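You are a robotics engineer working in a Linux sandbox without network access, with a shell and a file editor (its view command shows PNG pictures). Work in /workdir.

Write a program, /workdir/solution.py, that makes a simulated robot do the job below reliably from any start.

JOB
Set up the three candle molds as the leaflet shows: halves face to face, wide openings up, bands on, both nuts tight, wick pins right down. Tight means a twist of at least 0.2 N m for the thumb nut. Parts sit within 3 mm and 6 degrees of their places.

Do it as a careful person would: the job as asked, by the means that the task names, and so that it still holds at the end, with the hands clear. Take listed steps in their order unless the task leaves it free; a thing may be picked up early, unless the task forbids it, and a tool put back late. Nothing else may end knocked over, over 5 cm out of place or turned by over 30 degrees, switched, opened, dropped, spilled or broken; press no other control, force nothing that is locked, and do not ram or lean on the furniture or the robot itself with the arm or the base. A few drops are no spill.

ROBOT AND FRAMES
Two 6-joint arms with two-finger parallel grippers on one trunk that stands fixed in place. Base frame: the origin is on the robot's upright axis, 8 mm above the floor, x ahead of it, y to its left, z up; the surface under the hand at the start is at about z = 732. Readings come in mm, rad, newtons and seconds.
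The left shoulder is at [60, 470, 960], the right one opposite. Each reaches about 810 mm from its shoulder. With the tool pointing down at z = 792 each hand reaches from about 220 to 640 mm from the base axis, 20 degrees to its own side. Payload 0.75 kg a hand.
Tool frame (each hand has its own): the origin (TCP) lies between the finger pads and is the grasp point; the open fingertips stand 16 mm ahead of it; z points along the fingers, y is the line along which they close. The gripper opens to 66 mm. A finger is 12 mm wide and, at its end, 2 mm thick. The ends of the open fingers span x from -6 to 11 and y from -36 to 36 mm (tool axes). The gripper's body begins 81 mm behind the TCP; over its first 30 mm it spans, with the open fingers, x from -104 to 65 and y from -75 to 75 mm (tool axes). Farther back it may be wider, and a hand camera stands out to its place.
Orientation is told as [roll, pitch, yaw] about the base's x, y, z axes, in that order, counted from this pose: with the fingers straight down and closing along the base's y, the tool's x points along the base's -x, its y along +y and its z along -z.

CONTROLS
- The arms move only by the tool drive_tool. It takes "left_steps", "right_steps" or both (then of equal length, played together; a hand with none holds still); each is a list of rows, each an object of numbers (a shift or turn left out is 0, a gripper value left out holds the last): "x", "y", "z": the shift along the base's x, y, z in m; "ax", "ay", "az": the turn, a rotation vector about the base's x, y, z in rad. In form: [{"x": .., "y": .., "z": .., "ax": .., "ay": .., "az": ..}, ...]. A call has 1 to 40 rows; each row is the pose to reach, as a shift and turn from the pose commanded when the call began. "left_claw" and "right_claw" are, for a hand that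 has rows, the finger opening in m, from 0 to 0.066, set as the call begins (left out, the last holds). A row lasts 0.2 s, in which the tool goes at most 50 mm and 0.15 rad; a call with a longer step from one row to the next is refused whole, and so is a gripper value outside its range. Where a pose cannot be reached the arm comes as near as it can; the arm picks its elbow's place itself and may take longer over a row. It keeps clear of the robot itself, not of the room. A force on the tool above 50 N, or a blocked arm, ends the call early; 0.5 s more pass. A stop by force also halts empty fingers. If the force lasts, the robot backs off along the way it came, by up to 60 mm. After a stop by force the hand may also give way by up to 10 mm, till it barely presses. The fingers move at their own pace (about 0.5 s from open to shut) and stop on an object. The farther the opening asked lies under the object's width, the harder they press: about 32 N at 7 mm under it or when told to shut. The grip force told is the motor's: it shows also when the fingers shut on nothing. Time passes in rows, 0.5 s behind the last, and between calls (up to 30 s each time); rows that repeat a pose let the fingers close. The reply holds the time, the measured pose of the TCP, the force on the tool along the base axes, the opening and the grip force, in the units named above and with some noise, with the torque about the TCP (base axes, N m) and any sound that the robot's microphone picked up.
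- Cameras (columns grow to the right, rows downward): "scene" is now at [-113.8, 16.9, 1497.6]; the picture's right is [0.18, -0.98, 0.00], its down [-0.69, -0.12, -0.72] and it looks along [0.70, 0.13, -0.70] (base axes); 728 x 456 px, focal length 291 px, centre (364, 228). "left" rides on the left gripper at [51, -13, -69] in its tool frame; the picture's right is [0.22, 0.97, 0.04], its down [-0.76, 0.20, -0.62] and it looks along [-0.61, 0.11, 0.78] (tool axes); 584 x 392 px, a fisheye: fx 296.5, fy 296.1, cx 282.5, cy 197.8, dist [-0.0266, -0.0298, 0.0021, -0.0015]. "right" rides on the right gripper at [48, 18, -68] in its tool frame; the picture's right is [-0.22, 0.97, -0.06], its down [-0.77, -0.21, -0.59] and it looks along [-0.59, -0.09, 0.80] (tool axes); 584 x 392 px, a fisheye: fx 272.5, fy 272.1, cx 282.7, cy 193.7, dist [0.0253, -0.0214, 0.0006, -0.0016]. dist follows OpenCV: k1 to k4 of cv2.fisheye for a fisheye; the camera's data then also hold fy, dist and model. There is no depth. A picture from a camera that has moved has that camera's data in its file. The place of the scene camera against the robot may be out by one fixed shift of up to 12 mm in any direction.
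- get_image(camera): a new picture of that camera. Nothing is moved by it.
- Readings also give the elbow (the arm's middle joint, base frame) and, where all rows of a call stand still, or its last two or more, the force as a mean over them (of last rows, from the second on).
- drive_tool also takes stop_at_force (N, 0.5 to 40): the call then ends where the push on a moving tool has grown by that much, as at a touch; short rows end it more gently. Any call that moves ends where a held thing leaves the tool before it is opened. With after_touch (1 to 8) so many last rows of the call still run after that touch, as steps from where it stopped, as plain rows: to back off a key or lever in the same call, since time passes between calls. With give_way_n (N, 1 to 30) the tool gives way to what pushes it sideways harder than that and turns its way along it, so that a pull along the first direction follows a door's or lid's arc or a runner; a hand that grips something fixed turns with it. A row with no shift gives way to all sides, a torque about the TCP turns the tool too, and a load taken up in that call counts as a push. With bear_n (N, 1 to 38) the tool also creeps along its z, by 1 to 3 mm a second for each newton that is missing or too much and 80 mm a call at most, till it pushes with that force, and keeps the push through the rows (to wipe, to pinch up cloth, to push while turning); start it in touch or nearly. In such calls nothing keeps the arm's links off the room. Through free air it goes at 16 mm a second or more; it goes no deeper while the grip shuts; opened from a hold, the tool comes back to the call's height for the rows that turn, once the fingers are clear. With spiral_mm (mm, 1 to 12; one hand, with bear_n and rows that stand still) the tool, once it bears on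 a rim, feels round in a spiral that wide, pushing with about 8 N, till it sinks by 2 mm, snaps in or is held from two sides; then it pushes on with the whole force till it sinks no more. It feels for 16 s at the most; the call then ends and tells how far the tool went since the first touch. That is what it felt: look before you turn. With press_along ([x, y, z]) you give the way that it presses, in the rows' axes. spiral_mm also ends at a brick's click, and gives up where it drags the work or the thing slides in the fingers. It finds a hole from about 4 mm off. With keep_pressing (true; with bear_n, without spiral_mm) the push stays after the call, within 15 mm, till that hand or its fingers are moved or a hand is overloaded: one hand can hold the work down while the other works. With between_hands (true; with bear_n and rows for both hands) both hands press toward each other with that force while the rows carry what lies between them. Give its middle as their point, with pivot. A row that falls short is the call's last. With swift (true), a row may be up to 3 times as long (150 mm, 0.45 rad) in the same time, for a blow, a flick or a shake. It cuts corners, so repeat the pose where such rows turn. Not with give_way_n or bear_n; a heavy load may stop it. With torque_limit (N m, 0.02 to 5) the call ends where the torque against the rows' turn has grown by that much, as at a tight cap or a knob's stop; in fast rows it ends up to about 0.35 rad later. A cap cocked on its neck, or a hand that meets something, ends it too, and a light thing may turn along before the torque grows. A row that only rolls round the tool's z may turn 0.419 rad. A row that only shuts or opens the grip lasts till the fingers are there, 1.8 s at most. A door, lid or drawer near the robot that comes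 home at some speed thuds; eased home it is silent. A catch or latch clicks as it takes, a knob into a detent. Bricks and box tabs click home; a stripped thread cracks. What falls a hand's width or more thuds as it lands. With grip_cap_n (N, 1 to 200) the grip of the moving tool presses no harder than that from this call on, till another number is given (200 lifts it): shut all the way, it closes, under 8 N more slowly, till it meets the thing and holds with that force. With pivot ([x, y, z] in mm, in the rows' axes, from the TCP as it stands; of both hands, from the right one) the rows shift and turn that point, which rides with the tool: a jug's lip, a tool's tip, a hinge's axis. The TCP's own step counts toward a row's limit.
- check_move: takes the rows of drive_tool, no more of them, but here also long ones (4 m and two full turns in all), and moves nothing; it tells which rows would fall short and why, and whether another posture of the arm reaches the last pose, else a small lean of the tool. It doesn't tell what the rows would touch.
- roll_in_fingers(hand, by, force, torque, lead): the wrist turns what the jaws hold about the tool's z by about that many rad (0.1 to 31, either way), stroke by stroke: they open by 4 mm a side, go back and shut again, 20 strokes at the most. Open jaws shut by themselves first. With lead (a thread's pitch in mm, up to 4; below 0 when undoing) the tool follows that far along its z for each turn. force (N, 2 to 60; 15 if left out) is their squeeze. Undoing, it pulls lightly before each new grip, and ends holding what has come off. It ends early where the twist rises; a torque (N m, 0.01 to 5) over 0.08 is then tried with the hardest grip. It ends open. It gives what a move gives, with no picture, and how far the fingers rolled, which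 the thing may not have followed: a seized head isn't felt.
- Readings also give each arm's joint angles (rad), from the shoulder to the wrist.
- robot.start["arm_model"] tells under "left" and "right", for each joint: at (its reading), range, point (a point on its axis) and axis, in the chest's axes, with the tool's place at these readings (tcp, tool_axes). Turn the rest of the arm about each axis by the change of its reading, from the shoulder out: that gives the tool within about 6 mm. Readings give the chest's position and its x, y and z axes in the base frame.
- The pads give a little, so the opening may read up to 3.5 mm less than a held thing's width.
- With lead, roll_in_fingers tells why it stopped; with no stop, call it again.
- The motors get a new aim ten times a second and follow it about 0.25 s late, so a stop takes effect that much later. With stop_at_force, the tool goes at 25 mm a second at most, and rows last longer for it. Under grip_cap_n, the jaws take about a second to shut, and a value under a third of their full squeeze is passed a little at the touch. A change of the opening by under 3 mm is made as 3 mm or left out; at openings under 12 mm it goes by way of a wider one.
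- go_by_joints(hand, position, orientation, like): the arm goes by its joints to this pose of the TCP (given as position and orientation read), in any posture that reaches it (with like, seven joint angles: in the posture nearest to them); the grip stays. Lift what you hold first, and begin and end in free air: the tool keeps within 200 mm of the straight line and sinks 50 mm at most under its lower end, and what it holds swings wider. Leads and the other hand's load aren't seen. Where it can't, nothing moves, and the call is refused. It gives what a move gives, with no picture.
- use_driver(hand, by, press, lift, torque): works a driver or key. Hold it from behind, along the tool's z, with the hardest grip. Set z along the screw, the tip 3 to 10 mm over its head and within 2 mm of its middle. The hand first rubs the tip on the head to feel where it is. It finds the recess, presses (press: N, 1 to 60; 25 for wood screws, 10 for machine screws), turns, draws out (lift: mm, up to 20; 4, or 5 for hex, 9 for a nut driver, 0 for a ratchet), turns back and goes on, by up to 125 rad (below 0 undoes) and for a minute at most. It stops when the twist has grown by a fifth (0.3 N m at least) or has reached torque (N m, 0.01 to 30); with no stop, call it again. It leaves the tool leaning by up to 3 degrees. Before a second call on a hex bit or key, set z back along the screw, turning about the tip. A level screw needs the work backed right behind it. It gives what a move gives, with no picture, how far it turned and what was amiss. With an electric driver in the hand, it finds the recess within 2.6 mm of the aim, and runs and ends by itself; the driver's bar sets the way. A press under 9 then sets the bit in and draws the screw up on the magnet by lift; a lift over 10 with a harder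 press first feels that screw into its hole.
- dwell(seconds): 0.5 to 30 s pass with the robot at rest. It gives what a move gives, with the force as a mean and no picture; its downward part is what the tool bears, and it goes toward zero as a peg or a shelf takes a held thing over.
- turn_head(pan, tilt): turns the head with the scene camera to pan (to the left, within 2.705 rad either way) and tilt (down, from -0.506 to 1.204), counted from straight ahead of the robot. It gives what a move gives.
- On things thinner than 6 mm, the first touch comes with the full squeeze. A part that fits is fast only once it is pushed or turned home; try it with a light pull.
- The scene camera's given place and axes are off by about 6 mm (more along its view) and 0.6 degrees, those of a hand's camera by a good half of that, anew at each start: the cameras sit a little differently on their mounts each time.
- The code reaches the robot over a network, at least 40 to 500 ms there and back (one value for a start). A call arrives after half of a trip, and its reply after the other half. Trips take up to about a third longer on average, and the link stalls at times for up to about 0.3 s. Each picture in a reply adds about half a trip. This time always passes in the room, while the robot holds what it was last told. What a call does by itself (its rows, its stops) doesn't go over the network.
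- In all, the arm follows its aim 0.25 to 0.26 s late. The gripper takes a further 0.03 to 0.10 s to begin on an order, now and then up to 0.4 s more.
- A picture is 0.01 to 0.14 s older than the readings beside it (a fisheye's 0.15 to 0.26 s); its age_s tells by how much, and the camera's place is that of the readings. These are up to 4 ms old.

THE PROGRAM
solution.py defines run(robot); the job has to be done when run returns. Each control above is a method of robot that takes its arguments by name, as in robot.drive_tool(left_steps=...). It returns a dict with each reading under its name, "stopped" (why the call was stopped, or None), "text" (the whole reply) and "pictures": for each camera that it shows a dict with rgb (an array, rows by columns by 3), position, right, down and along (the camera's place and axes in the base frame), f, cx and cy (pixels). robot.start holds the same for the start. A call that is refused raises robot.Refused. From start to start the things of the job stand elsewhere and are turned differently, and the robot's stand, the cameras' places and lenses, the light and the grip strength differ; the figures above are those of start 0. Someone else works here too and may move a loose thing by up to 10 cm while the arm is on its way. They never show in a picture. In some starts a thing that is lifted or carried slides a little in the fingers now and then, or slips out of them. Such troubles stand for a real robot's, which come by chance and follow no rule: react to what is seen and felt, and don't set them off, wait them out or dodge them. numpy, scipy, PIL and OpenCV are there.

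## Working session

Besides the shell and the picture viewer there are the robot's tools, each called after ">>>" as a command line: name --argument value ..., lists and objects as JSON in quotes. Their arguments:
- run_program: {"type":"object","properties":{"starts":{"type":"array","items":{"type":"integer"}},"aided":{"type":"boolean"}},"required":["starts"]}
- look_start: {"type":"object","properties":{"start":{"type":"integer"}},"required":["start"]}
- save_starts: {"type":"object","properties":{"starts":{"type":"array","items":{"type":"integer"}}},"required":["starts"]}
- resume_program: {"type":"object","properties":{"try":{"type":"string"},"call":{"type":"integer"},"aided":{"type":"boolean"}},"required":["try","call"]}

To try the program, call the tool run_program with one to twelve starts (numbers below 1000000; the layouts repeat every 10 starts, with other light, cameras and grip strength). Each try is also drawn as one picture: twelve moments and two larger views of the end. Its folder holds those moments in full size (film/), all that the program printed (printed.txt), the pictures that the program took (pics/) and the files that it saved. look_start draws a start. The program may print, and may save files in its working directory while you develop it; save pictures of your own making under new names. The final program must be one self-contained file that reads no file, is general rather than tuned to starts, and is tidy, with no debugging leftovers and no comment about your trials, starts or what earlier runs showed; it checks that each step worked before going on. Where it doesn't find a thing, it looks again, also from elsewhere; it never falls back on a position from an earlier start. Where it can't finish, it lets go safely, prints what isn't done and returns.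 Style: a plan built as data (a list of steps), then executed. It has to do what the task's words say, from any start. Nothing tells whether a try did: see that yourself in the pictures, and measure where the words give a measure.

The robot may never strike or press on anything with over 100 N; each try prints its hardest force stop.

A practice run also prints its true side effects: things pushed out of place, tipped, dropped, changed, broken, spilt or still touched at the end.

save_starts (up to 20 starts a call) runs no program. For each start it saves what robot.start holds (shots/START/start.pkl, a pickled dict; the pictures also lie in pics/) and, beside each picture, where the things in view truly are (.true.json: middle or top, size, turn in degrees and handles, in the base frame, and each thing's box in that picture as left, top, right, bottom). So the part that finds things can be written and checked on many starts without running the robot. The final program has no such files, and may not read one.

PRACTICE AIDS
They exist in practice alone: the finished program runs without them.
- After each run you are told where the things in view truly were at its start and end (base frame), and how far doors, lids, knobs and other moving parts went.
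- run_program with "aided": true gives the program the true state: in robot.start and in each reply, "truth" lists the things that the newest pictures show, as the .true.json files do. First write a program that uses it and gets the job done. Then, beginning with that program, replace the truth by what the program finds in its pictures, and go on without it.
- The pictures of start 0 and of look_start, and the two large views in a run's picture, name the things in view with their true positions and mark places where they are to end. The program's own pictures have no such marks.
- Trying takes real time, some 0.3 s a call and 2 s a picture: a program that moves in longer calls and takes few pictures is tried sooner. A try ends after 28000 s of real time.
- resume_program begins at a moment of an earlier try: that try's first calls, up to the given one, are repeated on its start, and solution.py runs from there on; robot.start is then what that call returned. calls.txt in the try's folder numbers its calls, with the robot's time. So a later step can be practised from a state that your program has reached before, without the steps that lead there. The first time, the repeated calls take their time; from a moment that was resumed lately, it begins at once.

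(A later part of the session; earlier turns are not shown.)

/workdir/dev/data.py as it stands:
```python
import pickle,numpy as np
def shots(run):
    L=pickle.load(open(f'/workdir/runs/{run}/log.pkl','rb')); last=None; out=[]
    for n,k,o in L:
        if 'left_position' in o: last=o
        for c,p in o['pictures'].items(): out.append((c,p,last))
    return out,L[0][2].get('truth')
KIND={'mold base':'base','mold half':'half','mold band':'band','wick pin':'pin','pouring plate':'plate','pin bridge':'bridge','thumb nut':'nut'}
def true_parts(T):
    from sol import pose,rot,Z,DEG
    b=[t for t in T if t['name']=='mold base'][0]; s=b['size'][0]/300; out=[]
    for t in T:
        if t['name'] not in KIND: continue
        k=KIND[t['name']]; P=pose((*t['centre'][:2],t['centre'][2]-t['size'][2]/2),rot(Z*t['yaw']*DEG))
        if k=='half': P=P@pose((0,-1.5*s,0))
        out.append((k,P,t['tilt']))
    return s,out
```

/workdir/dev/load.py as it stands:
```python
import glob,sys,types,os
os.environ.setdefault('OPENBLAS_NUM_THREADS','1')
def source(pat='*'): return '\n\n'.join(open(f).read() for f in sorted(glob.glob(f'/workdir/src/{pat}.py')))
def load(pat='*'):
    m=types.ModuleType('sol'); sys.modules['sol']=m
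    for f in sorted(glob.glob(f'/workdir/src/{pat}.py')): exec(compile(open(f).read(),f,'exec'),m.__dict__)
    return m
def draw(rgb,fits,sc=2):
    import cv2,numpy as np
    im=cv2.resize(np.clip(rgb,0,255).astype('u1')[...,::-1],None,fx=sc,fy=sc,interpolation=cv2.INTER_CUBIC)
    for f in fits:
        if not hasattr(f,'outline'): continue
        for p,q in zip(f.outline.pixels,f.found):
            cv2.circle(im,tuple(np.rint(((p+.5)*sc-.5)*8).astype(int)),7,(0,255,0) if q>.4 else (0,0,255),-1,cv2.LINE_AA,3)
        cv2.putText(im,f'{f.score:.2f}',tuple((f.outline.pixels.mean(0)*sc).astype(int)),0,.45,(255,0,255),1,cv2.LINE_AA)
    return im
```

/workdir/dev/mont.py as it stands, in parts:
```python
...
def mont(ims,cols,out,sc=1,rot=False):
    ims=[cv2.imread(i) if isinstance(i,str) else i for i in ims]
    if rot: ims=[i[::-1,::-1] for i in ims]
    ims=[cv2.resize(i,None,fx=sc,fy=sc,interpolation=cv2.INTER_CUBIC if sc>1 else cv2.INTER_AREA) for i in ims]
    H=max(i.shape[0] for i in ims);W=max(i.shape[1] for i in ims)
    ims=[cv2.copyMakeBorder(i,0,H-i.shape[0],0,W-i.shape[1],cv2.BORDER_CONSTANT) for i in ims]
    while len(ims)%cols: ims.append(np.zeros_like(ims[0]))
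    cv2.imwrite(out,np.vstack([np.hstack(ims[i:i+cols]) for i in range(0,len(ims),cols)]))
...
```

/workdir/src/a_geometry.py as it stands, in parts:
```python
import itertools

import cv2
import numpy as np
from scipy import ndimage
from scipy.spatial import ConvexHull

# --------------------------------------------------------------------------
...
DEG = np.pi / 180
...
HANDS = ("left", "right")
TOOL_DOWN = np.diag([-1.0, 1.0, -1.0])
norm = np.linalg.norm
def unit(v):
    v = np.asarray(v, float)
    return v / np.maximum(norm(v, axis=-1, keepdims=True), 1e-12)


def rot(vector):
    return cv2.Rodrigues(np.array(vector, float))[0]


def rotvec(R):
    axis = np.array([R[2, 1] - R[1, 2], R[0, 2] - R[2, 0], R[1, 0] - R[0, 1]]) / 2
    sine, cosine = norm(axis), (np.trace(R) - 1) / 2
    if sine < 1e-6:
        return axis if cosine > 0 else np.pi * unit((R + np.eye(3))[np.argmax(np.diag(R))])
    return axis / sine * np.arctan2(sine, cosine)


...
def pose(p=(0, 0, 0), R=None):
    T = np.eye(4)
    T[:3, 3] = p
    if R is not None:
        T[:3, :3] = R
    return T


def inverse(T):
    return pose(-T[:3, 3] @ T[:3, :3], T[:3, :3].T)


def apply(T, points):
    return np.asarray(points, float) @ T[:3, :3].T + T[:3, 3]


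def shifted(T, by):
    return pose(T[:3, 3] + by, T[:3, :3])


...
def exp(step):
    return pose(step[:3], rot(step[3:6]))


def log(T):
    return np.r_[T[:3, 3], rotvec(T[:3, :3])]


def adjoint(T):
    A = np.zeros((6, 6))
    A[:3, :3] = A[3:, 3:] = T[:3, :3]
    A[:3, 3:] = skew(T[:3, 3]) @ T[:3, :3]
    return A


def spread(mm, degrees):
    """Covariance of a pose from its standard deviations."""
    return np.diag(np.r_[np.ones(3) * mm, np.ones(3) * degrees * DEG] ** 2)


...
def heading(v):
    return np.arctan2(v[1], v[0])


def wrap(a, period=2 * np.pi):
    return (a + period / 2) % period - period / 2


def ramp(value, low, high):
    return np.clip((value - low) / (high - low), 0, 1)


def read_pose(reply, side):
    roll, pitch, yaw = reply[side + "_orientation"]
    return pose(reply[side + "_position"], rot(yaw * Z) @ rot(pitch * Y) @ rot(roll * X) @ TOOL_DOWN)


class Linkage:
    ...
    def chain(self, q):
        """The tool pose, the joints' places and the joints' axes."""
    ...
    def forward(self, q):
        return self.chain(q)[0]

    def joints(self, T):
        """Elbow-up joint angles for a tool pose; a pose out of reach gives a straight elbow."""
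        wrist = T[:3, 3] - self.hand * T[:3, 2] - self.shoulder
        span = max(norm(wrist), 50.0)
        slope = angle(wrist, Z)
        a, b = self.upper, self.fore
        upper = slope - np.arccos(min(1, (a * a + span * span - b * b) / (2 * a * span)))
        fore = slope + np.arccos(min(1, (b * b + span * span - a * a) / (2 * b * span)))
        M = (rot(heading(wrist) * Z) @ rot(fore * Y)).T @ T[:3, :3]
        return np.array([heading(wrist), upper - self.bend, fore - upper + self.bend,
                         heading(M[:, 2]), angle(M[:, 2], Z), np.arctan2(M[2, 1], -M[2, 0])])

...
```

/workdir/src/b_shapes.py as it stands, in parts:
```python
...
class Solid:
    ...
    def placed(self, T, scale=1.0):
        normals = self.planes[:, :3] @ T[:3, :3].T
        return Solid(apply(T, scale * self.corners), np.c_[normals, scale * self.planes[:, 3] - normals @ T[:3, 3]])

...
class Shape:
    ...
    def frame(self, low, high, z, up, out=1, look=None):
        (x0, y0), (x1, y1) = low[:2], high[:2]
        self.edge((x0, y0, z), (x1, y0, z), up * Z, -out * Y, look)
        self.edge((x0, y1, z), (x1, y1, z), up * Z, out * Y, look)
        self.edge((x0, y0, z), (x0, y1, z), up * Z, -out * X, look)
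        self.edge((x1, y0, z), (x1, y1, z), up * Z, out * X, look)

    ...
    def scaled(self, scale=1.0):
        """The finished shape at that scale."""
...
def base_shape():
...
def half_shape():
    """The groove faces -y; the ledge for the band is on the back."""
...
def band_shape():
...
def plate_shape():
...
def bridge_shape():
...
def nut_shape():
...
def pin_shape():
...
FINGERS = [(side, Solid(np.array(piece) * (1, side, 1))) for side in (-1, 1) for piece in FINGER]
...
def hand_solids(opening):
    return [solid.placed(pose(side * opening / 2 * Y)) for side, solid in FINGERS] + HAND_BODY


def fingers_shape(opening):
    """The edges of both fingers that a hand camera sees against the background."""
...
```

```bash
cd /workdir && cat > src/c_vision.py <<'E'
# --------------------------------------------------------------------------
# Pictures, and fitting a shape's outline to them
# --------------------------------------------------------------------------

# Per look: how much redness, yellowness and log brightness speak for it,
# the least such level inside the part, and the step across an edge that counts in full.
CUES = np.array([
    (0, 0, 0, -9, 1), (-1, 0, 0, 0.16, 0.15), (1, 0, -0.1, 0.2, 0.1), (0, 1, -0.1, 0.3, 0.15), (1, 0, 0, 0.27, 0.15),
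    (0, 0, 1, -9, 0.15), (0, 0, -1, -9, 0.2), (0, 0, 1, -9, 0.06), (0, 0, 0, -9, 1)], np.float32)
DIRECTIONS, WIDEST_SHIFT = 16, 100


class View:
    """One picture with its lens."""

    def __init__(self, picture):
        self.rgb = cv2.GaussianBlur(np.asarray(picture["rgb"], np.float32), (0, 0), 0.6)
        self.focal = np.array([picture["f"], picture.get("fy", picture["f"])])
        self.centre = np.array([picture["cx"], picture["cy"]]) - 0.5
        self.lens = np.array(picture["dist"]) if picture.get("model") == "fisheye" else None
        u, _, v = np.linalg.svd(np.array([picture[k] for k in ("right", "down", "along")]).T)
        self.given = pose(picture["position"], u @ v)
        self.size = np.array(self.rgb.shape[1::-1])
        r, g, b = cv2.split(cv2.GaussianBlur(self.rgb, (0, 0), 0.6))
        self.tones = cv2.merge([(r - g) / (r + g + 12), (g - b) / (g + b + 12), np.log((r + g + b + 30) / 400)])
        soft = cv2.GaussianBlur(self.tones, (0, 0), 0.9)
        self.slopes = [cv2.Sobel(soft, -1, dx, 1 - dx, scale=0.5) for dx in (1, 0)]
        self.responses = {}

    def project(self, points):
        """Pixels of points given in the camera frame."""
        flat, depth = points[..., :2], points[..., 2:]
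        if self.lens is None:
            return flat / np.maximum(depth, 1e-3) * self.focal + self.centre
        radius = np.sqrt((flat * flat).sum(-1, keepdims=True)) + 1e-9
        theta = np.arctan2(radius, depth)
        t, k = np.minimum(theta, 1.2) ** 2, self.lens
        bent = theta * (1 + t * (k[0] + t * (k[1] + t * (k[2] + t * k[3]))))
        return flat * (bent / radius) * self.focal + self.centre

    def shows(self, points, margin=4):
        pixels = self.project(points)
        inside = ((pixels > margin) & (pixels < self.size - 1 - margin)).all(-1)
        return inside & (points[..., 2] > (0.52 + margin / 350) * norm(points, axis=-1))

    @staticmethod
    def sample(image, pixels):
        return cv2.remap(image, np.asarray(pixels, np.float32), None, cv2.INTER_LINEAR,
                         borderMode=cv2.BORDER_REPLICATE)

    def response(self, look, direction):
        """A padded map of how much each pixel looks like an edge of that look facing that way."""
        if (look, direction) not in self.responses:
            nx, ny, _ = map(float, rot(direction * 2 * np.pi / DIRECTIONS * Z)[:, 0])
            steps = -nx * self.slopes[0] - ny * self.slopes[1]
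            mix, (level, full) = CUES[look, :3], CUES[look, 3:]
            if mix.any():
                inside = np.roll(self.tones @ mix, (round(2.5 * ny), round(2.5 * nx)), (0, 1))
                strength = np.maximum(steps @ mix, 0) / full * ramp(inside, level - 0.1, level + 0.02)
            else:
                strength = np.maximum.reduce(cv2.split(np.abs(steps))) / 0.15
            self.responses[look, direction] = np.pad((255 * strength / (strength + 0.6)).astype("u1"), 2 * WIDEST_SHIFT)
        return self.responses[look, direction]


def hidden(points, solids, margin=0.0, short=0.0):
    """Which points lie behind one of the solids (all in the camera frame)."""
    result = np.zeros(len(points), bool)
    ends = 1 - short / norm(points, axis=1)
    for solid in solids:
        rate = solid.planes[:, :3] @ points.T + 1e-9
        cross = (margin - solid.planes[:, 3:]) / rate
        enter = np.where(rate < 0, cross, 0).max(0)
        leave = np.where(rate > 0, cross, 9).min(0)
        result |= np.maximum(enter, 0) < np.minimum(leave, ends)
    return result


def in_the_way(solids, points):
    """Those of the solids that may hide one of the points (all in the camera frame)."""
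    rays = unit(points)
    return [solid for solid in solids
            if solid.centre @ solid.centre - max(0, (rays @ solid.centre).max()) ** 2 < (solid.radius + 15) ** 2]


class Outline:
    """The edge points of a shape that show in a view when it lies at T in the camera frame."""

    def __init__(self, view, shape, T, screens=()):
        sight = unit(inverse(T)[:3, 3] - shape.points)
        side = unit(np.cross(shape.along, sight))
        curved = shape.radius != 0
        local = shape.points + side * shape.radius[:, None]
        first, second = (sight * shape.first).sum(1), (sight * shape.second).sum(1)
        points = apply(T, local)
        keep = np.flatnonzero(curved | (np.maximum(first, second) > 0.03))
        keep = keep[~hidden(points[keep], [solid.placed(T) for solid in shape.solids], -0.3)]
        facing = len(keep)
        keep = keep[view.shows(points[keep])]
        keep = keep[~hidden(points[keep], screens, 0.6, 3.0)]
        self.count, self.share = len(keep), len(keep) / max(facing, 1)
        local, points, looks = local[keep], points[keep], shape.looks[keep]
        self.border = (curved | (np.minimum(first, second) < 0.03))[keep] | (looks == HOLLOW)
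        self.looks = np.where(self.border, looks, PLAIN)
        self.pixels = view.project(points)
        slide = np.stack([view.project(points + 0.01 * axis) - self.pixels for axis in T[:3, :3].T], -1) / 0.01
        along = np.einsum("nij,nj->ni", slide, shape.along[keep])
        outward = np.where(curved[:, None], side * shape.radius[:, None],
                           np.where(((first > second) | (shape.looks == HOLLOW))[:, None], shape.second, shape.first))
        self.normals = unit(along[:, ::-1] * (1, -1))
        across = np.einsum("ni,nij->nj", self.normals, slide)
        flip = np.where((across * outward[keep]).sum(1) < 0, -1.0, 1.0)[:, None]
        self.normals, across = self.normals * flip, across * flip
        self.jacobian = np.c_[across, np.cross(local, across)]
        self.flow = np.concatenate([slide, np.cross(local[:, None], slide)], -1)
        self.length = np.minimum(norm(along, axis=1) * shape.length[keep], 10)
        self.weight = self.length * np.where(self.border & (looks != STEEL), 1, 0.35)

    def scores(self, view, span):
        """How well the outline lies on edges when shifted by up to span pixels down and right."""
        directions = np.rint(heading(self.normals.T) * DIRECTIONS / (2 * np.pi)).astype(int) % DIRECTIONS
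        corners = np.rint(self.pixels).astype(int) + 2 * WIDEST_SHIFT - span
        total = np.zeros((2 * span + 1, 2 * span + 1), np.uint16)
        picks = np.searchsorted(np.cumsum(self.weight), (np.arange(80) + 0.5) / 80 * self.weight.sum())
        for (col, row), look, direction in zip(corners[picks].tolist(), self.looks[picks], directions[picks]):
            total += view.response(look, direction)[row:row + len(total), col:col + len(total)]
        return total / (255.0 * len(picks))

    def edges(self, view, reach):
        """The likeliest edges across each point: their offsets (pixels) and their quality."""
        offsets = np.arange(-reach - 3, reach + 4)
        line = self.pixels[:, None] + offsets[:, None] * self.normals[:, None]
        beside = (self.normals[:, ::-1] * (1, -1) * np.minimum(self.length / 3, 2)[:, None])[:, None]
        rgb = sum(view.sample(view.rgb, line + k * beside) for k in (-1, 0, 1)) / 3
        slope = norm(rgb[:, 3:-1] - rgb[:, 1:-3], axis=2)
        before, here, after = slope[:, :-2], slope[:, 1:-1], slope[:, 2:]
        mix, level, full = np.split(CUES[self.looks], (3, 4), axis=1)
        tone = np.einsum("nkc,nc->nk", view.sample(view.tones, line), mix)
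        inner, outer = tone[:, 1:-5], tone[:, 5:-1]
        cue = ramp(inner, level - 0.1, level + 0.02) * (0.1 + 0.9 * ramp(inner - outer, 0, full))
        quality = ramp(here, 2.5, 12) * np.where(mix.any(1)[:, None], cue, 1) * ((here >= before) & (here > after))
        best = np.argsort(-quality * (1 + here / (here + 40)), axis=1)[:, :4]
        exact = offsets[3:-3] + 0.5 * (after - before) / np.maximum(2 * here - before - after, 1e-6)
        return np.take_along_axis(np.clip(exact, -99, 99), best, 1), np.take_along_axis(quality, best, 1)


class Fit:
    """A shape's pose in the camera frame, refined from a guess by pulling its outline onto edges.

    score is the share of the outline that lies on fitting edges, extent the outline's length in pixels,
    share how much of it is in plain sight, and information the inverse covariance from the picture alone.
    """

    def __init__(self, view, shape, prior, cov, screens, start=None, reach=6):
        self.T = prior if start is None else start
        self.score = self.extent = self.share = self.surprise = 0.0
        stiffness = block_diag(np.linalg.inv(cov), 1 / 0.25 ** 2)
        for width, blurs in ((reach + 3, np.geomspace(reach / 1.6, 1.2, 6)), (4, (1.5, 1.2, 1)), (3, (0.9, 0.8, 0.8))):
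            outline = Outline(view, shape, self.T, screens)
            if outline.count < 8:
                return
            offsets, quality = outline.edges(view, width)
            J = np.c_[outline.jacobian, outline.border]
            strayed = np.r_[log(inverse(prior) @ self.T), 0]
            step = np.zeros(7)
            for blur in blurs:
                pull = quality * np.exp(-0.5 * ((offsets - (J @ step)[:, None]) / blur) ** 2)
                sharp = pull ** 2 + 1e-12
                target = (sharp * offsets).sum(1) / sharp.sum(1)
                found = pull.max(1)
                weight = outline.weight * found / (found + 0.25) / 2.0
                normal, right = (J.T * weight) @ J, (J.T * weight) @ target
                step = np.linalg.solve(normal + stiffness, right - stiffness @ strayed)
            self.T = self.T @ exp(step)
        right = right - normal @ step - stiffness[6] * step[6]
        through = normal[:6, 6] / (normal[6, 6] + stiffness[6, 6])
        self.information = normal[:6, :6] - np.outer(through, normal[6, :6])
        self.gradient = right[:6] - through * right[6]
        self.extent, self.share = outline.weight.sum(), outline.share
        self.score = outline.weight @ np.minimum(1.3 * found, 1) / self.extent
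        strayed = log(inverse(prior) @ self.T)
        self.surprise = strayed @ stiffness[:6, :6] @ strayed
        self.outline, self.found = outline, found  # DEV

    def merit(self):
        return self.score - 0.004 * self.surprise


def peaks(scores, least):
    """The shifts (right, down) at which a square map of scores has peaks, best first, with their scores."""
    rows, cols = np.nonzero((scores == ndimage.maximum_filter(scores, 5)) & (scores > least))
    return [(np.array([cols[i], rows[i]]) - len(scores) // 2, scores[rows[i], cols[i]])
            for i in np.argsort(-scores[rows, cols])]


def match(view, shape, prior, cov, screens):
    """The best fit within what the covariance allows, trying shifts across the picture first."""
    screens = in_the_way(screens, apply(prior, shape.points))
    outline = Outline(view, shape, prior, screens)
    if outline.count < 8:
        return Fit(view, shape, prior, cov, screens)
    flow = outline.flow.mean(0)
    wander = flow @ cov @ flow.T + 0.25 * np.eye(2)
    gain = cov @ flow.T @ np.linalg.inv(wander)
    left = np.einsum("ni,ij,nj->n", outline.jacobian, cov - gain @ flow @ cov, outline.jacobian)
    reach = int(np.clip(2 + 1.5 * np.sqrt(left.mean()), 3, 12))
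    span = int(min(3.5 * np.sqrt(wander.diagonal().max()), WIDEST_SHIFT))
    starts = [prior]
    if span > 3:
        shifts = np.stack(np.meshgrid(*[np.arange(-span, span + 1)] * 2), -1)
        scores = outline.scores(view, span) - 0.004 * (shifts @ np.linalg.inv(wander) * shifts).sum(-1)
        starts = [prior @ exp(gain @ shift) for shift, _ in peaks(scores, scores.max() - 0.1)[:4]]
    return max((Fit(view, shape, prior, cov, screens, start, reach) for start in starts), key=Fit.merit)


def search(view, camera, shape, rests, spots, screens):
    """Poses, likeliest first, in which a shape may rest over the spots; rests are its poses over the origin."""
    to_camera, guesses = inverse(camera), []
    telling = shape.points[shape.looks == shape.look].mean(0)
    mix, level = CUES[shape.look, :3], CUES[shape.look, 3]
    coloured = ndimage.maximum_filter(view.tones @ mix > level, 21 if shape.look == BROWN else 5)
    cell = 36 if view.lens is None else 56
    for rest in rests:
        points = apply(to_camera, spots + apply(rest, telling))
        seen = np.flatnonzero(view.shows(points))
        pixels = np.rint(view.project(points[seen])).astype(int)
        likely = coloured[pixels[:, 1], pixels[:, 0]]
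        cells = pixels[likely] // cell @ (1, 100)
        for number in np.unique(cells):
            T = shifted(rest, spots[seen[likely][cells == number]].mean(0))
            near = in_the_way(screens, apply(to_camera @ T, shape.corners))
            outline = Outline(view, shape, to_camera @ T, near)
            if outline.share < 0.5:
                continue
            flow = (outline.flow.mean(0)[:, :3] @ T[:3, :3].T)[:, :2]
            for shift, score in peaks(outline.scores(view, round(0.6 * cell)), 0.25)[:3]:
                guesses.append((score, shifted(T, np.r_[np.linalg.solve(flow, shift), 0])))
    return [T for _, T in sorted(guesses, key=lambda guess: -guess[0])]


def find_mount(shots, given):
    """A hand camera's pose in the tool frame, from (view, opening) pairs that show the fingers."""
    prior = inverse(given)
    shots = [(view, fingers_shape(opening)) for view, opening in shots]
    shifts = np.array(list(itertools.product(np.arange(-11, 11.1, 0.5), repeat=3)))
    scores = -0.02 * (shifts ** 2).sum(1)
    for view, shape in shots:
        outline = Outline(view, shape, prior)
        directions = np.rint(heading(outline.normals.T) * DIRECTIONS / (2 * np.pi)).astype(int) % DIRECTIONS
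        for point, direction in zip(outline.local[::3], directions[::3]):
            col, row = np.rint(view.project(apply(prior, point + shifts))).astype(int).T + 2 * WIDEST_SHIFT
            scores += view.response(BLACK, direction)[row, col] / 255
    T = prior @ pose(shifts[scores.argmax()])
    stiffness = np.linalg.inv(adjoint(given) @ spread(4, 0.25) @ adjoint(given).T)
    for reach in (6, 4, 3, 3):
        normal, right = stiffness.copy(), -stiffness @ log(inverse(prior) @ T)
        for view, shape in shots:
            outline = Outline(view, shape, T)
            offsets, quality = outline.edges(view, reach)
            weights = quality ** 2 / (1 + (3 * offsets / reach) ** 2)
            offset = np.take_along_axis(offsets, weights.argmax(1)[:, None], 1)[:, 0]
            weighted = outline.jacobian.T * weights.max(1) * outline.border / (reach / 2) ** 2
            normal += weighted @ outline.jacobian
            right += weighted @ offset
        T = T @ exp(np.linalg.solve(normal, right))
    return inverse(T)
E
python3 - <<'E'
import re
p='/workdir/src/c_vision.py'; s=open(p).read()
s=s.replace("        local, points, looks = local[keep], points[keep], shape.looks[keep]\n","        self.local, points, looks = local[keep], points[keep], shape.looks[keep]\n").replace("np.cross(local, across)","np.cross(self.local, across)").replace("np.cross(local[:, None], slide)","np.cross(self.local[:, None], slide)")
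open(p,'w').write(s)
p='/workdir/src/a_geometry.py'; s=open(p).read()
s=s.replace("from scipy import ndimage\n","from scipy import ndimage\nfrom scipy.linalg import block_diag\n")
open(p,'w').write(s)
E
cat > dev/fingcal.py <<'E'
import sys,time; sys.path.insert(0,'dev')
from load import *; m=load('[abc]*'); from sol import *
from data import *; from mont import mont
np.set_printoptions(precision=2,suppress=True,linewidth=220)
for st in (0,3,5,8):
    S,T=shots(f'008_start{st}')
    for h in HANDS:
        Q=[(p,r) for c,p,r in S if c==h]; G=inverse(read_pose(Q[0][1],h))@View(Q[0][0]).given
        use=[(View(v),r[h+'_gripper_width']) for v,r in Q if r[h+'_gripper_width']>30]
        out=[]; t=time.time()
        for sub in (use[:1],use[1::7],use[2::7],use[3::7]):
            M=find_mount(sub,G); out+=[M[:3,3]-G[:3,3]]
        print(st,h,*out,rotvec(M[:3,:3]@G[:3,:3].T)/DEG,round(time.time()-t,1))
E
python3 dev/fingcal.py
```

```text
0 left [ 0.77 -1.99 -4.3 ] [ 0.71 -2.4  -4.21] [ 0.77 -2.34 -4.18] [ 0.72 -2.36 -4.2 ] [-0.54 -0.01  0.07] 3.9
0 right [-3.77  0.85 -1.36] [-3.88  0.99 -1.25] [-3.81  0.98 -1.22] [-3.83  1.03 -1.3 ] [0.16 0.   0.1 ] 3.0
3 left [ 2.61 -6.84 -7.39] [ 2.6  -7.08 -7.53] [ 2.61 -7.09 -7.52] [ 2.51 -7.07 -7.42] [ 0.21  0.03 -0.33] 3.1
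3 right [-0.96 -3.04  2.6 ] [-0.96 -2.93  2.68] [-0.97 -2.96  2.64] [-0.96 -2.95  2.63] [ 0.08 -0.    0.08] 3.0
5 left [-3.33 -0.76  4.62] [-3.26 -0.74  4.56] [-3.27 -0.71  4.53] [-3.26 -0.66  4.43] [ 0.18 -0.02  0.05] 3.3
5 right [-1.64 -1.39  4.65] [-1.54 -1.39  4.72] [-1.55 -1.36  4.68] [-1.52 -1.36  4.66] [-0.07 -0.12  0.02] 3.4
8 left [ 2.32 -1.41 -1.65] [ 2.27 -1.62 -1.82] [ 2.25 -1.65 -1.79] [ 2.31 -1.61 -1.85] [ 0.01  0.11 -0.16] 3.1
8 right [ 4.22 -2.19  1.7 ] [ 4.25 -1.85  1.69] [ 4.24 -1.84  1.67] [ 4.23 -1.8   1.7 ] [ 0.18 -0.03  0.2 ] 3.1
```

```bash
cd /workdir && cat >> src/b_shapes.py <<'E'


def turns(axis, *degrees):
    return [rot(d * DEG * np.asarray(axis)) for d in degrees]


# count: how many there are; yaws: the headings to try; rests: which ways up it may lie, the usual first;
# lean, raised: how far (degrees, mm) it may tilt or lie above the table; twins: turns that look much alike.
Kind = namedtuple("Kind", "shape count yaws rests lean raised twins")
KINDS = {
    "plate": Kind(plate_shape(), 1, range(0, 180, 3), turns(X, 0), 2, 20, []),
    "bridge": Kind(bridge_shape(), 1, range(0, 180, 3), turns(X, 0, 90, -90, 180), 2, 10, []),
    "base": Kind(base_shape(), 1, range(0, 180, 3), turns(X, 0), 0.1, 0.2, []),
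    "half": Kind(half_shape(), 6, range(0, 360, 20), turns(X, 0, 90, -90, 180) + turns(Y, 90, -90), 2, 8, turns(Z, 180)),
    "pin": Kind(pin_shape(), 3, range(0, 360, 10), turns(X, 0, 87), 3, 15, []),
    "nut": Kind(nut_shape(), 2, range(1), turns(X, 0), 4, 10, []),
    "band": Kind(band_shape(), 3, range(0, 90, 10), turns(X, 0), 6, 10, turns(Z, 90)),
}
E
cat > src/d_belief.py <<'E'
# --------------------------------------------------------------------------
# What is known: one Kalman filter over the arms' errors, the cameras and the parts
# --------------------------------------------------------------------------

class Belief:
    """The joint covariance of a changing set of unknowns, six numbers each."""

    def __init__(self):
        self.unknowns, self.cov = [], np.zeros((0, 0))

    def absorb(self, compare, information, gradient=0):
        """Take in an observation; compare() tells how far it lies from the estimate, and its Jacobian."""
        total = np.zeros(len(self.cov))
        for _ in range(3):
            miss, J = compare()
            shared = self.cov @ J.T
            gain = shared @ np.linalg.inv(np.eye(len(J)) + information @ J @ shared)
            step = gain @ (gradient + information @ (miss + J @ total)) - total
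            for unknown, part in zip(self.unknowns, step.reshape(-1, 6)):
                unknown.nudge(part)
            total += step
            if np.abs(step).max() < 1:
                break
        self.cov -= gain @ information @ shared.T
        self.cov = (self.cov + self.cov.T) / 2


class Unknown:
    def __init__(self, belief, value, cov):
        self.belief, self.value = belief, value
        belief.unknowns.append(self)
        belief.cov = block_diag(belief.cov, cov)

    def span(self):
        start = 6 * self.belief.unknowns.index(self)
        return slice(start, start + 6)

    def own(self):
        return np.eye(6, len(self.belief.cov), self.span().start)

    def nudge(self, step):
        self.value = self.value + step

    def loosen(self, noise):
        self.belief.cov[self.span(), self.span()] += noise

    def renew(self, J, noise=0):
        """From now on this unknown's error is J times the errors so far, plus noise."""
        cov, span = self.belief.cov, self.span()
        shared = J @ cov
        cov[span], cov[:, span] = shared, shared.T
        cov[span, span] = shared @ J.T + noise

    def forget(self):
        self.belief.cov = np.delete(np.delete(self.belief.cov, self.span(), 0), self.span(), 1)
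        self.belief.unknowns.remove(self)


class Frame(Unknown):
    """An uncertain pose in its parent's frame, or in the robot's base frame if it has no parent."""

    def __init__(self, belief, parent, T, cov):
        super().__init__(belief, T, cov)
        self.parent = parent

    def nudge(self, step):
        self.value = self.value @ exp(step)

    def pose(self):
        return self.value if self.parent is None else self.parent.pose() @ self.value

    def jacobian(self):
        return self.own() + (0 if self.parent is None else adjoint(inverse(self.value)) @ self.parent.jacobian())

    def seen_from(self, other):
        """The pose in another frame, and its Jacobian."""
        if other is None:
            return self.pose(), self.jacobian()
        T = inverse(other.pose()) @ self.pose()
        return T, self.jacobian() - adjoint(inverse(T)) @ other.jacobian()

    def attach(self, parent):
        self.value, J = self.seen_from(parent)
        self.parent = parent
        self.renew(J)


class Kit(Unknown):
    """What all parts share: their scale and the height of the table."""

    def __init__(self, belief):
        super().__init__(belief, np.array([1.0, TABLE_ROUGHLY, 0, 0, 0, 0]), np.diag([0.05, 12, 0, 0, 0, 0]) ** 2)
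        self.shapes, self.shapes_scale = {}, 0

    scale = property(lambda self: self.value[0])
    table = property(lambda self: self.value[1])

    def shape(self, name):
        if abs(self.scale - self.shapes_scale) > 1e-4:
            self.shapes, self.shapes_scale = {}, self.scale
        if name not in self.shapes:
            self.shapes[name] = KINDS[name].shape.scaled(self.shapes_scale)
        return self.shapes[name]


class Part(Frame):
    """One part; trust rises with each picture that shows it where it is thought to be, and falls otherwise."""

    def __init__(self, kit, name, T):
        super().__init__(kit.belief, None, T, np.eye(6))
        self.kit, self.name, self.trust, self.seat = kit, name, 0, None
        self.renew(np.outer(np.r_[T[2, :3], 0, 0, 0], kit.own()[1]), resting_cov(kit, name, T, 40, 30))

    shape = property(lambda self: self.kit.shape(self.name))

    def middle(self):
        return apply(self.pose(), self.shape.middle)

    def solids(self):
        T = self.pose()
        return [solid.placed(T) for solid in self.shape.solids]

    def shake(self, mm, degrees, about=None):
        """Allow for its having moved by about that much along and about the base frame's axes."""
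        A = adjoint(inverse(self.pose()) @ pose(self.middle() if about is None else about))
        self.loosen(A @ spread(mm, degrees) @ A.T)


def resting_cov(kit, name, T, mm, degrees):
    kind = KINDS[name]
    A = adjoint(inverse(T) @ pose(apply(T, kit.shape(name).middle * (1, 1, name != "base"))))
    return A @ spread((mm, mm, kind.raised), (kind.lean, kind.lean, degrees)) @ A.T
E
cat > src/e_arms.py <<'E'
# --------------------------------------------------------------------------
# The arms
# --------------------------------------------------------------------------

JOINT_OFFSET = np.array([0.02, 0.01, 0.012, 0.05, 0.05, 0.05])
JOINT_DRIFT = np.array([0.7, 0.8, 0.8, 1.5, 1.5, 3.0]) / 1000
JOINT_FRICTION = np.array([1.8, 10.5, 6.5, 3.0, 3.8, 3.0]) / 1000
WIDE_OPEN = 66


class Arm(Linkage):
    """One arm. Its true joint angles are the read ones plus a fixed offset and a drift that changes as it moves.

    The joints are soft: each comes to rest behind its command by its sag and its friction.
    trim is what has been found of that lag beyond the usual.
    """

    def __init__(self, belief, start, side):
        super().__init__(start, side)
        self.side, self.held = side, None
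        self.offset = Unknown(belief, np.zeros(6), np.diag(JOINT_OFFSET ** 2))
        self.drift = Unknown(belief, np.zeros(6), np.diag(JOINT_DRIFT ** 2))
        self.reading = self.joints(read_pose(start, side))
        self.signs = np.sign((np.delete(start["arm_model"][side]["axis"], 2, 0) * self.chain(self.reading)[2]).sum(1))
        self.command = self.reading + self.sag(self.reading)
        self.trim, self.way = np.zeros(6), np.zeros(6)
        self.opening = start[side + "_gripper_width"]
        self.camera = Frame(belief, self, inverse(read_pose(start, side)) @ View(start["pictures"][side]).given,
                            np.zeros((6, 6)))

    def read(self, reply):
        """Merge the read tool pose and the read joint angles."""
        q = self.joints(read_pose(reply, self.side))
        J = self.motion(q) / np.array([0.1] * 3 + [0.0009] * 3)[:, None]
        apart = wrap(self.signs * np.delete(reply[self.side + "_joint angles"], 2) - q)
        if np.abs(apart).max() < 0.02:
            q = q + np.linalg.solve(J.T @ J * 0.0006 ** 2 + np.eye(6), apart)
        kept = np.exp(-norm(q - self.reading) / 0.8 - min(0.02, 10 * norm(q - self.reading)))
        self.drift.value = kept * self.drift.value
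        self.drift.renew(kept * self.drift.own(), np.diag((1 - kept ** 2) * JOINT_DRIFT ** 2))
        self.reading, self.opening = q, reply[self.side + "_gripper_width"]

    def angles(self):
        return self.reading + self.offset.value + self.drift.value

    def pose(self):
        return self.forward(self.angles())

    def jacobian(self):
        return self.motion(self.angles()) @ (self.offset.own() + self.drift.own())

    def solids(self):
        T = self.pose()
        return [solid.placed(T) for solid in hand_solids(self.opening)]

    def sag(self, q):
        T, places, _ = self.chain(q)
        out = (apply(T, -110 * Z) - places) @ rot(q[0] * Z)[:, 0]
        return np.array([0, -3.6e-5 * out[1], -3.2e-5 * out[2], 0, 0, 0])
E
python3 - <<'E'
p='/workdir/src/a_geometry.py'; s=open(p).read()
s=s.replace("import itertools\n","import itertools\nfrom collections import namedtuple\n")
s=s.replace("TOOL_DOWN =","TABLE_ROUGHLY = 736\nTOOL_DOWN =",1)
s=s.replace("""    def joints(self, T):""","""    def motion(self, q):
        \"\"\"How the tool moves, in its own frame, with each joint.\"\"\"
        T, places, axes = self.chain(q)
        return np.c_[np.cross(axes, T[:3, 3] - places) @ T[:3, :3], axes @ T[:3, :3]].T

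    def joints(self, T):""")
s=s.replace("np.ones(3) * degrees * DEG","np.ones(3) * DEG * degrees")
open(p,'w').write(s)
E
cat > src/f_scene.py <<'E'
# --------------------------------------------------------------------------
# Keeping track of the parts
# --------------------------------------------------------------------------

WORK_AREA = np.array([(x, y, 0.0) for x in range(200, 830, 8) for y in range(-680, 700, 8)])
KEEP_SCORE, NEW_SCORE = 0.55, 0.68


class Scene:
    """The arms, the cameras and the parts as the pictures so far tell them."""

    def __init__(self, start):
        self.belief = Belief()
        self.kit = Kit(self.belief)
        self.arms = [Arm(self.belief, start, side) for side in HANDS]
        self.parts = []

    def named(self, name):
        return [part for part in self.parts if part.name == name]

    def drop(self, part):
        for child in self.parts:
            if child.parent is part:
                child.attach(None)
        self.parts.remove(part)
        part.forget()

    def screens(self, camera, but=None):
        to_camera = inverse(camera.pose())
        screens = [solid.placed(to_camera) for arm in self.arms
                   for solid in arm.solids()[:len(FINGERS) if camera is arm.camera else None]]
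        for part in self.parts:
            if part is not but and part.trust > 0:
                T = to_camera @ part.pose()
                screens += [solid.placed(T) for solid in part.shape.solids]
        return screens

    def expect(self, part, camera):
        """A part's pose in the camera frame, its Jacobian, and the covariance to search within."""
        T, J = part.seen_from(camera)
        J = J + np.outer(np.r_[inverse(T)[:3, 3], 0, 0, 0] / self.kit.scale, self.kit.own()[0])
        return T, J, 1.5 * J @ self.belief.cov @ J.T + 9 * self.fit_error(part, T)

    @staticmethod
    def fit_error(part, T):
        """The error that a fitted pose has however clear its edges are."""
        ray = inverse(T)[:3, 3] - part.shape.middle
        error = spread(0.0005 * norm(ray), 0.1 * norm(ray) / norm(part.shape.high - part.shape.low))
        error[:3, :3] += 0.003 ** 2 * np.outer(ray, ray)
        A = adjoint(pose(part.shape.middle))
        return A @ error @ A.T

    def learn(self, part, camera, fit):
        scale = self.kit.scale
        soften = np.linalg.inv(3 * np.eye(6) + fit.information @ self.fit_error(part, fit.T))

        def compare():
            T, J, _ = self.expect(part, camera)
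            return log(inverse(T) @ pose(fit.T[:3, 3] * self.kit.scale / scale, fit.T[:3, :3])), J

        self.belief.absorb(compare, soften @ fit.information, soften @ fit.gradient)

    def follow(self, view, camera):
        """Correct the known parts by a picture; gives the fits of those that it should show."""
        fits = {}
        for part in sorted(self.parts, key=lambda part: (KINDS[part.name].count > 1, -part.trust)):
            T, _, cov = self.expect(part, camera)
            if not view.shows(apply(T, part.shape.points)).any():
                continue
            screens = self.screens(camera, part)
            fit = match(view, part.shape, T, cov, screens)
            if fit.extent < 25 or fit.share < 0.15:
                continue
            if part.seat is None and part.parent is None and view.lens is not None and fit.share > 0.6:
                fit = self.try_twins(part, view, T, cov, screens, fit)
            fits[part] = fit
            if fit.merit() > KEEP_SCORE and fit.surprise < 30:
                self.learn(part, camera, fit)
                part.trust = min(3, part.trust + (fit.share > 0.5 and fit.score > NEW_SCORE))
            elif fit.share > 0.6 and fit.extent > 80:
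                part.trust -= 1
        for part in list(self.parts):
            if part.trust < 0 and part.parent is None:
                self.drop(part)
        return fits

    def try_twins(self, part, view, T, cov, screens, fit):
        for R in KINDS[part.name].twins:
            swap = pose(part.shape.middle - R @ part.shape.middle, R)
            A = adjoint(inverse(swap))
            other = Fit(view, part.shape, T @ swap, A @ cov @ A.T, screens, fit.T @ swap)
            part.doubt = 0.8 * getattr(part, "doubt", 0) + (other.score - fit.score) * fit.extent
            if part.doubt > 0:
                part.value, part.doubt = part.value @ swap, -part.doubt
                part.renew(A @ part.own(), A @ self.fit_error(part, T) @ A.T * 25)
                return other
        return fit

    def discover(self, view, camera, name, fallen=False):
        """Add the parts of that name that the picture shows and that aren't known yet."""
        kind, found = KINDS[name], {}
        shape = self.kit.shape(name)
        rests = [pose((self.kit.table + kind.raised / 2 - (shape.corners @ R[2]).min()) * Z, rot(yaw * DEG * Z) @ R)
                 for R in kind.rests[:None if fallen else 1]
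                 for yaw in (kind.yaws[:1] if name == "pin" and R[2, 2] == 1 else kind.yaws)]
        screens = self.screens(camera)
        fits, tried = [], []
        for T in search(view, camera.pose(), shape, rests, WORK_AREA, screens):
            middle = apply(T, shape.middle)
            if len(tried) < 40 and sum(norm(middle - other) < 25 for other in tried) < 4:
                tried.append(middle)
                guess = inverse(camera.pose()) @ T
                cov = resting_cov(self.kit, name, T, 8, kind.yaws.step + 1)
                ray = inverse(guess)[:3, 3] - shape.middle
                cov[:3, :3] += np.outer(ray, ray) * (self.belief.cov[0, 0] + self.belief.cov[1, 1] / (ray @ ray))
                fit = Fit(view, shape, guess, cov, in_the_way(screens, apply(guess, shape.points)), reach=5)
                fits.append((fit, T))
        for fit, T in sorted(fits, key=lambda pair: -pair[0].merit() - 0.1 * pair[0].share):
            middle = apply(T, shape.middle)
            if (fit.merit() > NEW_SCORE and fit.share > 0.6 and len(found) < kind.count
                    and all(norm(part.middle() - middle) > 22 for part in self.named(name))):
                part = Part(self.kit, name, T)
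                part.trust = 1
                self.parts.append(part)
                self.learn(part, camera, fit)
                found[part] = fit
        return found
E
cat > dev/t_survey.py <<'E'
import sys,time; sys.path.insert(0,'dev')
from load import *; m=load('[a-f]*'); from sol import *
from data import *; from mont import mont
np.set_printoptions(precision=1,suppress=True,linewidth=220)
for st in sys.argv[1:]:
    L=pickle.load(open(f'runs/005_start{st}/log.pkl','rb'))
    S,T=shots(f'005_start{st}'); s,parts=true_parts(T); sc=Scene(L[0][2]); t=time.time(); ims=[]
    c,p,r=[x for x in S if x[0]=='scene'][1]; v=View(p); head=Frame(sc.belief,None,v.given,spread(9,.6))
    for a in sc.arms: a.read(r)
    F={}
    for n in ('plate','bridge','base'): F.update(sc.discover(v,head,n))
    ims.append(draw(v.rgb,F.values(),2)[200:592,430:1014]); print(st,'scene',[(k.name,round(f.score,2)) for k,f in F.items()],round(time.time()-t,1))
    for a in sc.arms:
        Q=[(View(p),r) for c,p,r in S if c==a.side]
        a.camera.value=find_mount([(v,66) for v,r in Q[:2]],a.camera.value); A=adjoint(inverse(a.camera.value)); a.camera.loosen(A@spread(.4,.3)@A.T)
        for v,r in Q:
            for b in sc.arms: b.read(r)
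            F=sc.follow(v,a.camera)
            for n in KINDS:
                if sum(p.trust>1 or KINDS[n].count==1 for p in sc.named(n))<KINDS[n].count: F.update(sc.discover(v,a.camera,n))
            ims.append(draw(v.rgb,F.values(),1))
    print('   t',round(time.time()-t,1),'s',round(sc.kit.scale,3),round(s,3),'tab',round(sc.kit.table,1),parts[0][1][2,3],*[a.offset.value*1e3 for a in sc.arms])
    out=[];used=set()
    for p in sc.parts:
        c=[(norm(apply(P,p.shape.middle)-p.middle()),i) for i,(k,P,_) in enumerate(parts) if k==p.name]; d,i=min(c) if c else (999,0)
        if d<15: used.add(i); out.append(f'{p.name}{p.trust}:{d:.1f}'+('' if p.name in('nut','pin') else f'/{wrap(heading(p.pose()[:3,0])-heading(parts[i][1][:3,0]),(2 if p.name=="half" else 1)*np.pi)/DEG:.0f}'))
        else: out.append(f'?{p.name}{p.trust}{p.middle().round()}')
    print('  ',*sorted(out),'MISSING',[(k,P[:2,3].round()) for i,(k,P,_) in enumerate(parts) if i not in used])
    mont(ims,3,f'v/s{st}.png')
E
python3 dev/t_survey.py 0 1 > /tmp/o1 2>&1 & python3 dev/t_survey.py 3 6 > /tmp/o2 2>&1; wait; cat /tmp/o1 /tmp/o2
```

```text
0 scene [('plate', np.float64(0.9)), ('bridge', np.float64(0.83)), ('base', np.float64(0.97))] 13.1
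   t 19.4 s 0.958 0.96 tab 731.1 732.0 [-19.2   7.4  -3.6  19.1 -34.3 -15.7] [-23.8   6.3  -3.3  19.9  44.7  44.6]
   ?nut3[ 299. -268.  738.] band2:8.6/-1 band3:8.7/-0 base3:7.6/-1 bridge3:4.7/-1 half3:10.8/-1 half3:12.0/0 half3:12.4/0 half3:7.3/-1 half3:7.5/-2 half3:8.4/-2 nut3:5.9 pin3:10.3 pin3:9.0 pin3:9.6 plate3:5.5/-1 MISSING [('band', array([ 500., -392.]))]
1 scene [('plate', np.float64(0.92)), ('bridge', np.float64(0.7)), ('base', np.float64(0.97))] 12.4
   t 19.7 s 1.001 1.003 tab 729.1 731.0 [ 1.1  2.5  3.1 -4.2 12.  20.3] [  1.7   3.7   1.   -1.7  15.7 -21. ]
   ?nut3[ 354. -143.  737.] band3:4.5/0 band3:4.5/1 band3:4.8/-1 base3:4.3/-0 bridge3:4.4/0 half1:3.2/179 half2:3.9/-1 half2:5.2/-1 half2:5.2/-2 half3:3.7/1 half3:4.1/1 nut3:3.6 pin3:3.3 pin3:4.3 pin3:4.6 plate3:3.6/0 MISSING []
3 scene [('plate', np.float64(0.9)), ('bridge', np.float64(0.98)), ('base', np.float64(0.97))] 15.2
   t 22.4 s 1.019 1.017 tab 735.2 740.0 [-18.2  13.5  -5.1  64.4  22.6 -12.7] [ 27.4  10.6  -0.8 -60.6  -5.9  27.7]
   ?nut1[ 780. -148.  745.] ?nut3[ 379. -297.  743.] band3:4.0/1 band3:5.2/1 band3:5.8/1 base3:5.6/0 bridge3:5.5/0 half2:7.5/0 half2:9.6/180 half3:6.3/1 half3:6.3/1 half3:6.7/0 half3:7.8/0 half3:8.0/1 nut3:5.2 pin3:5.7 pin3:5.7 pin3:6.1 plate3:4.8/0 MISSING []
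6 scene [('plate', np.float64(0.88)), ('bridge', np.float64(0.93)), ('base', np.float64(0.97))] 18.7
   t 26.7 s 1.004 1.007 tab 745.9 749.5 [-16.3  10.3   1.3  22.7 -11.2  44. ] [-11.2   9.3   3.7   0.9  43.   22.6]
   ?half1[ 529. -312.  784.] ?half1[ 531. -309.  784.] ?half1[737. 303. 795.] ?pin1[640. 480. 816.] band1:12.7/-89 band2:6.9/-1 band3:10.9/-1 base3:5.9/-0 bridge3:4.6/-1 half2:4.0/0 half2:7.3/-3 half2:8.9/177 half3:4.2/-0 half3:5.0/-1 half3:6.7/-3 half3:7.3/2 nut3:5.9 nut3:7.0 pin1:13.3 pin1:13.6 plate3:5.0/-0 MISSING []
```

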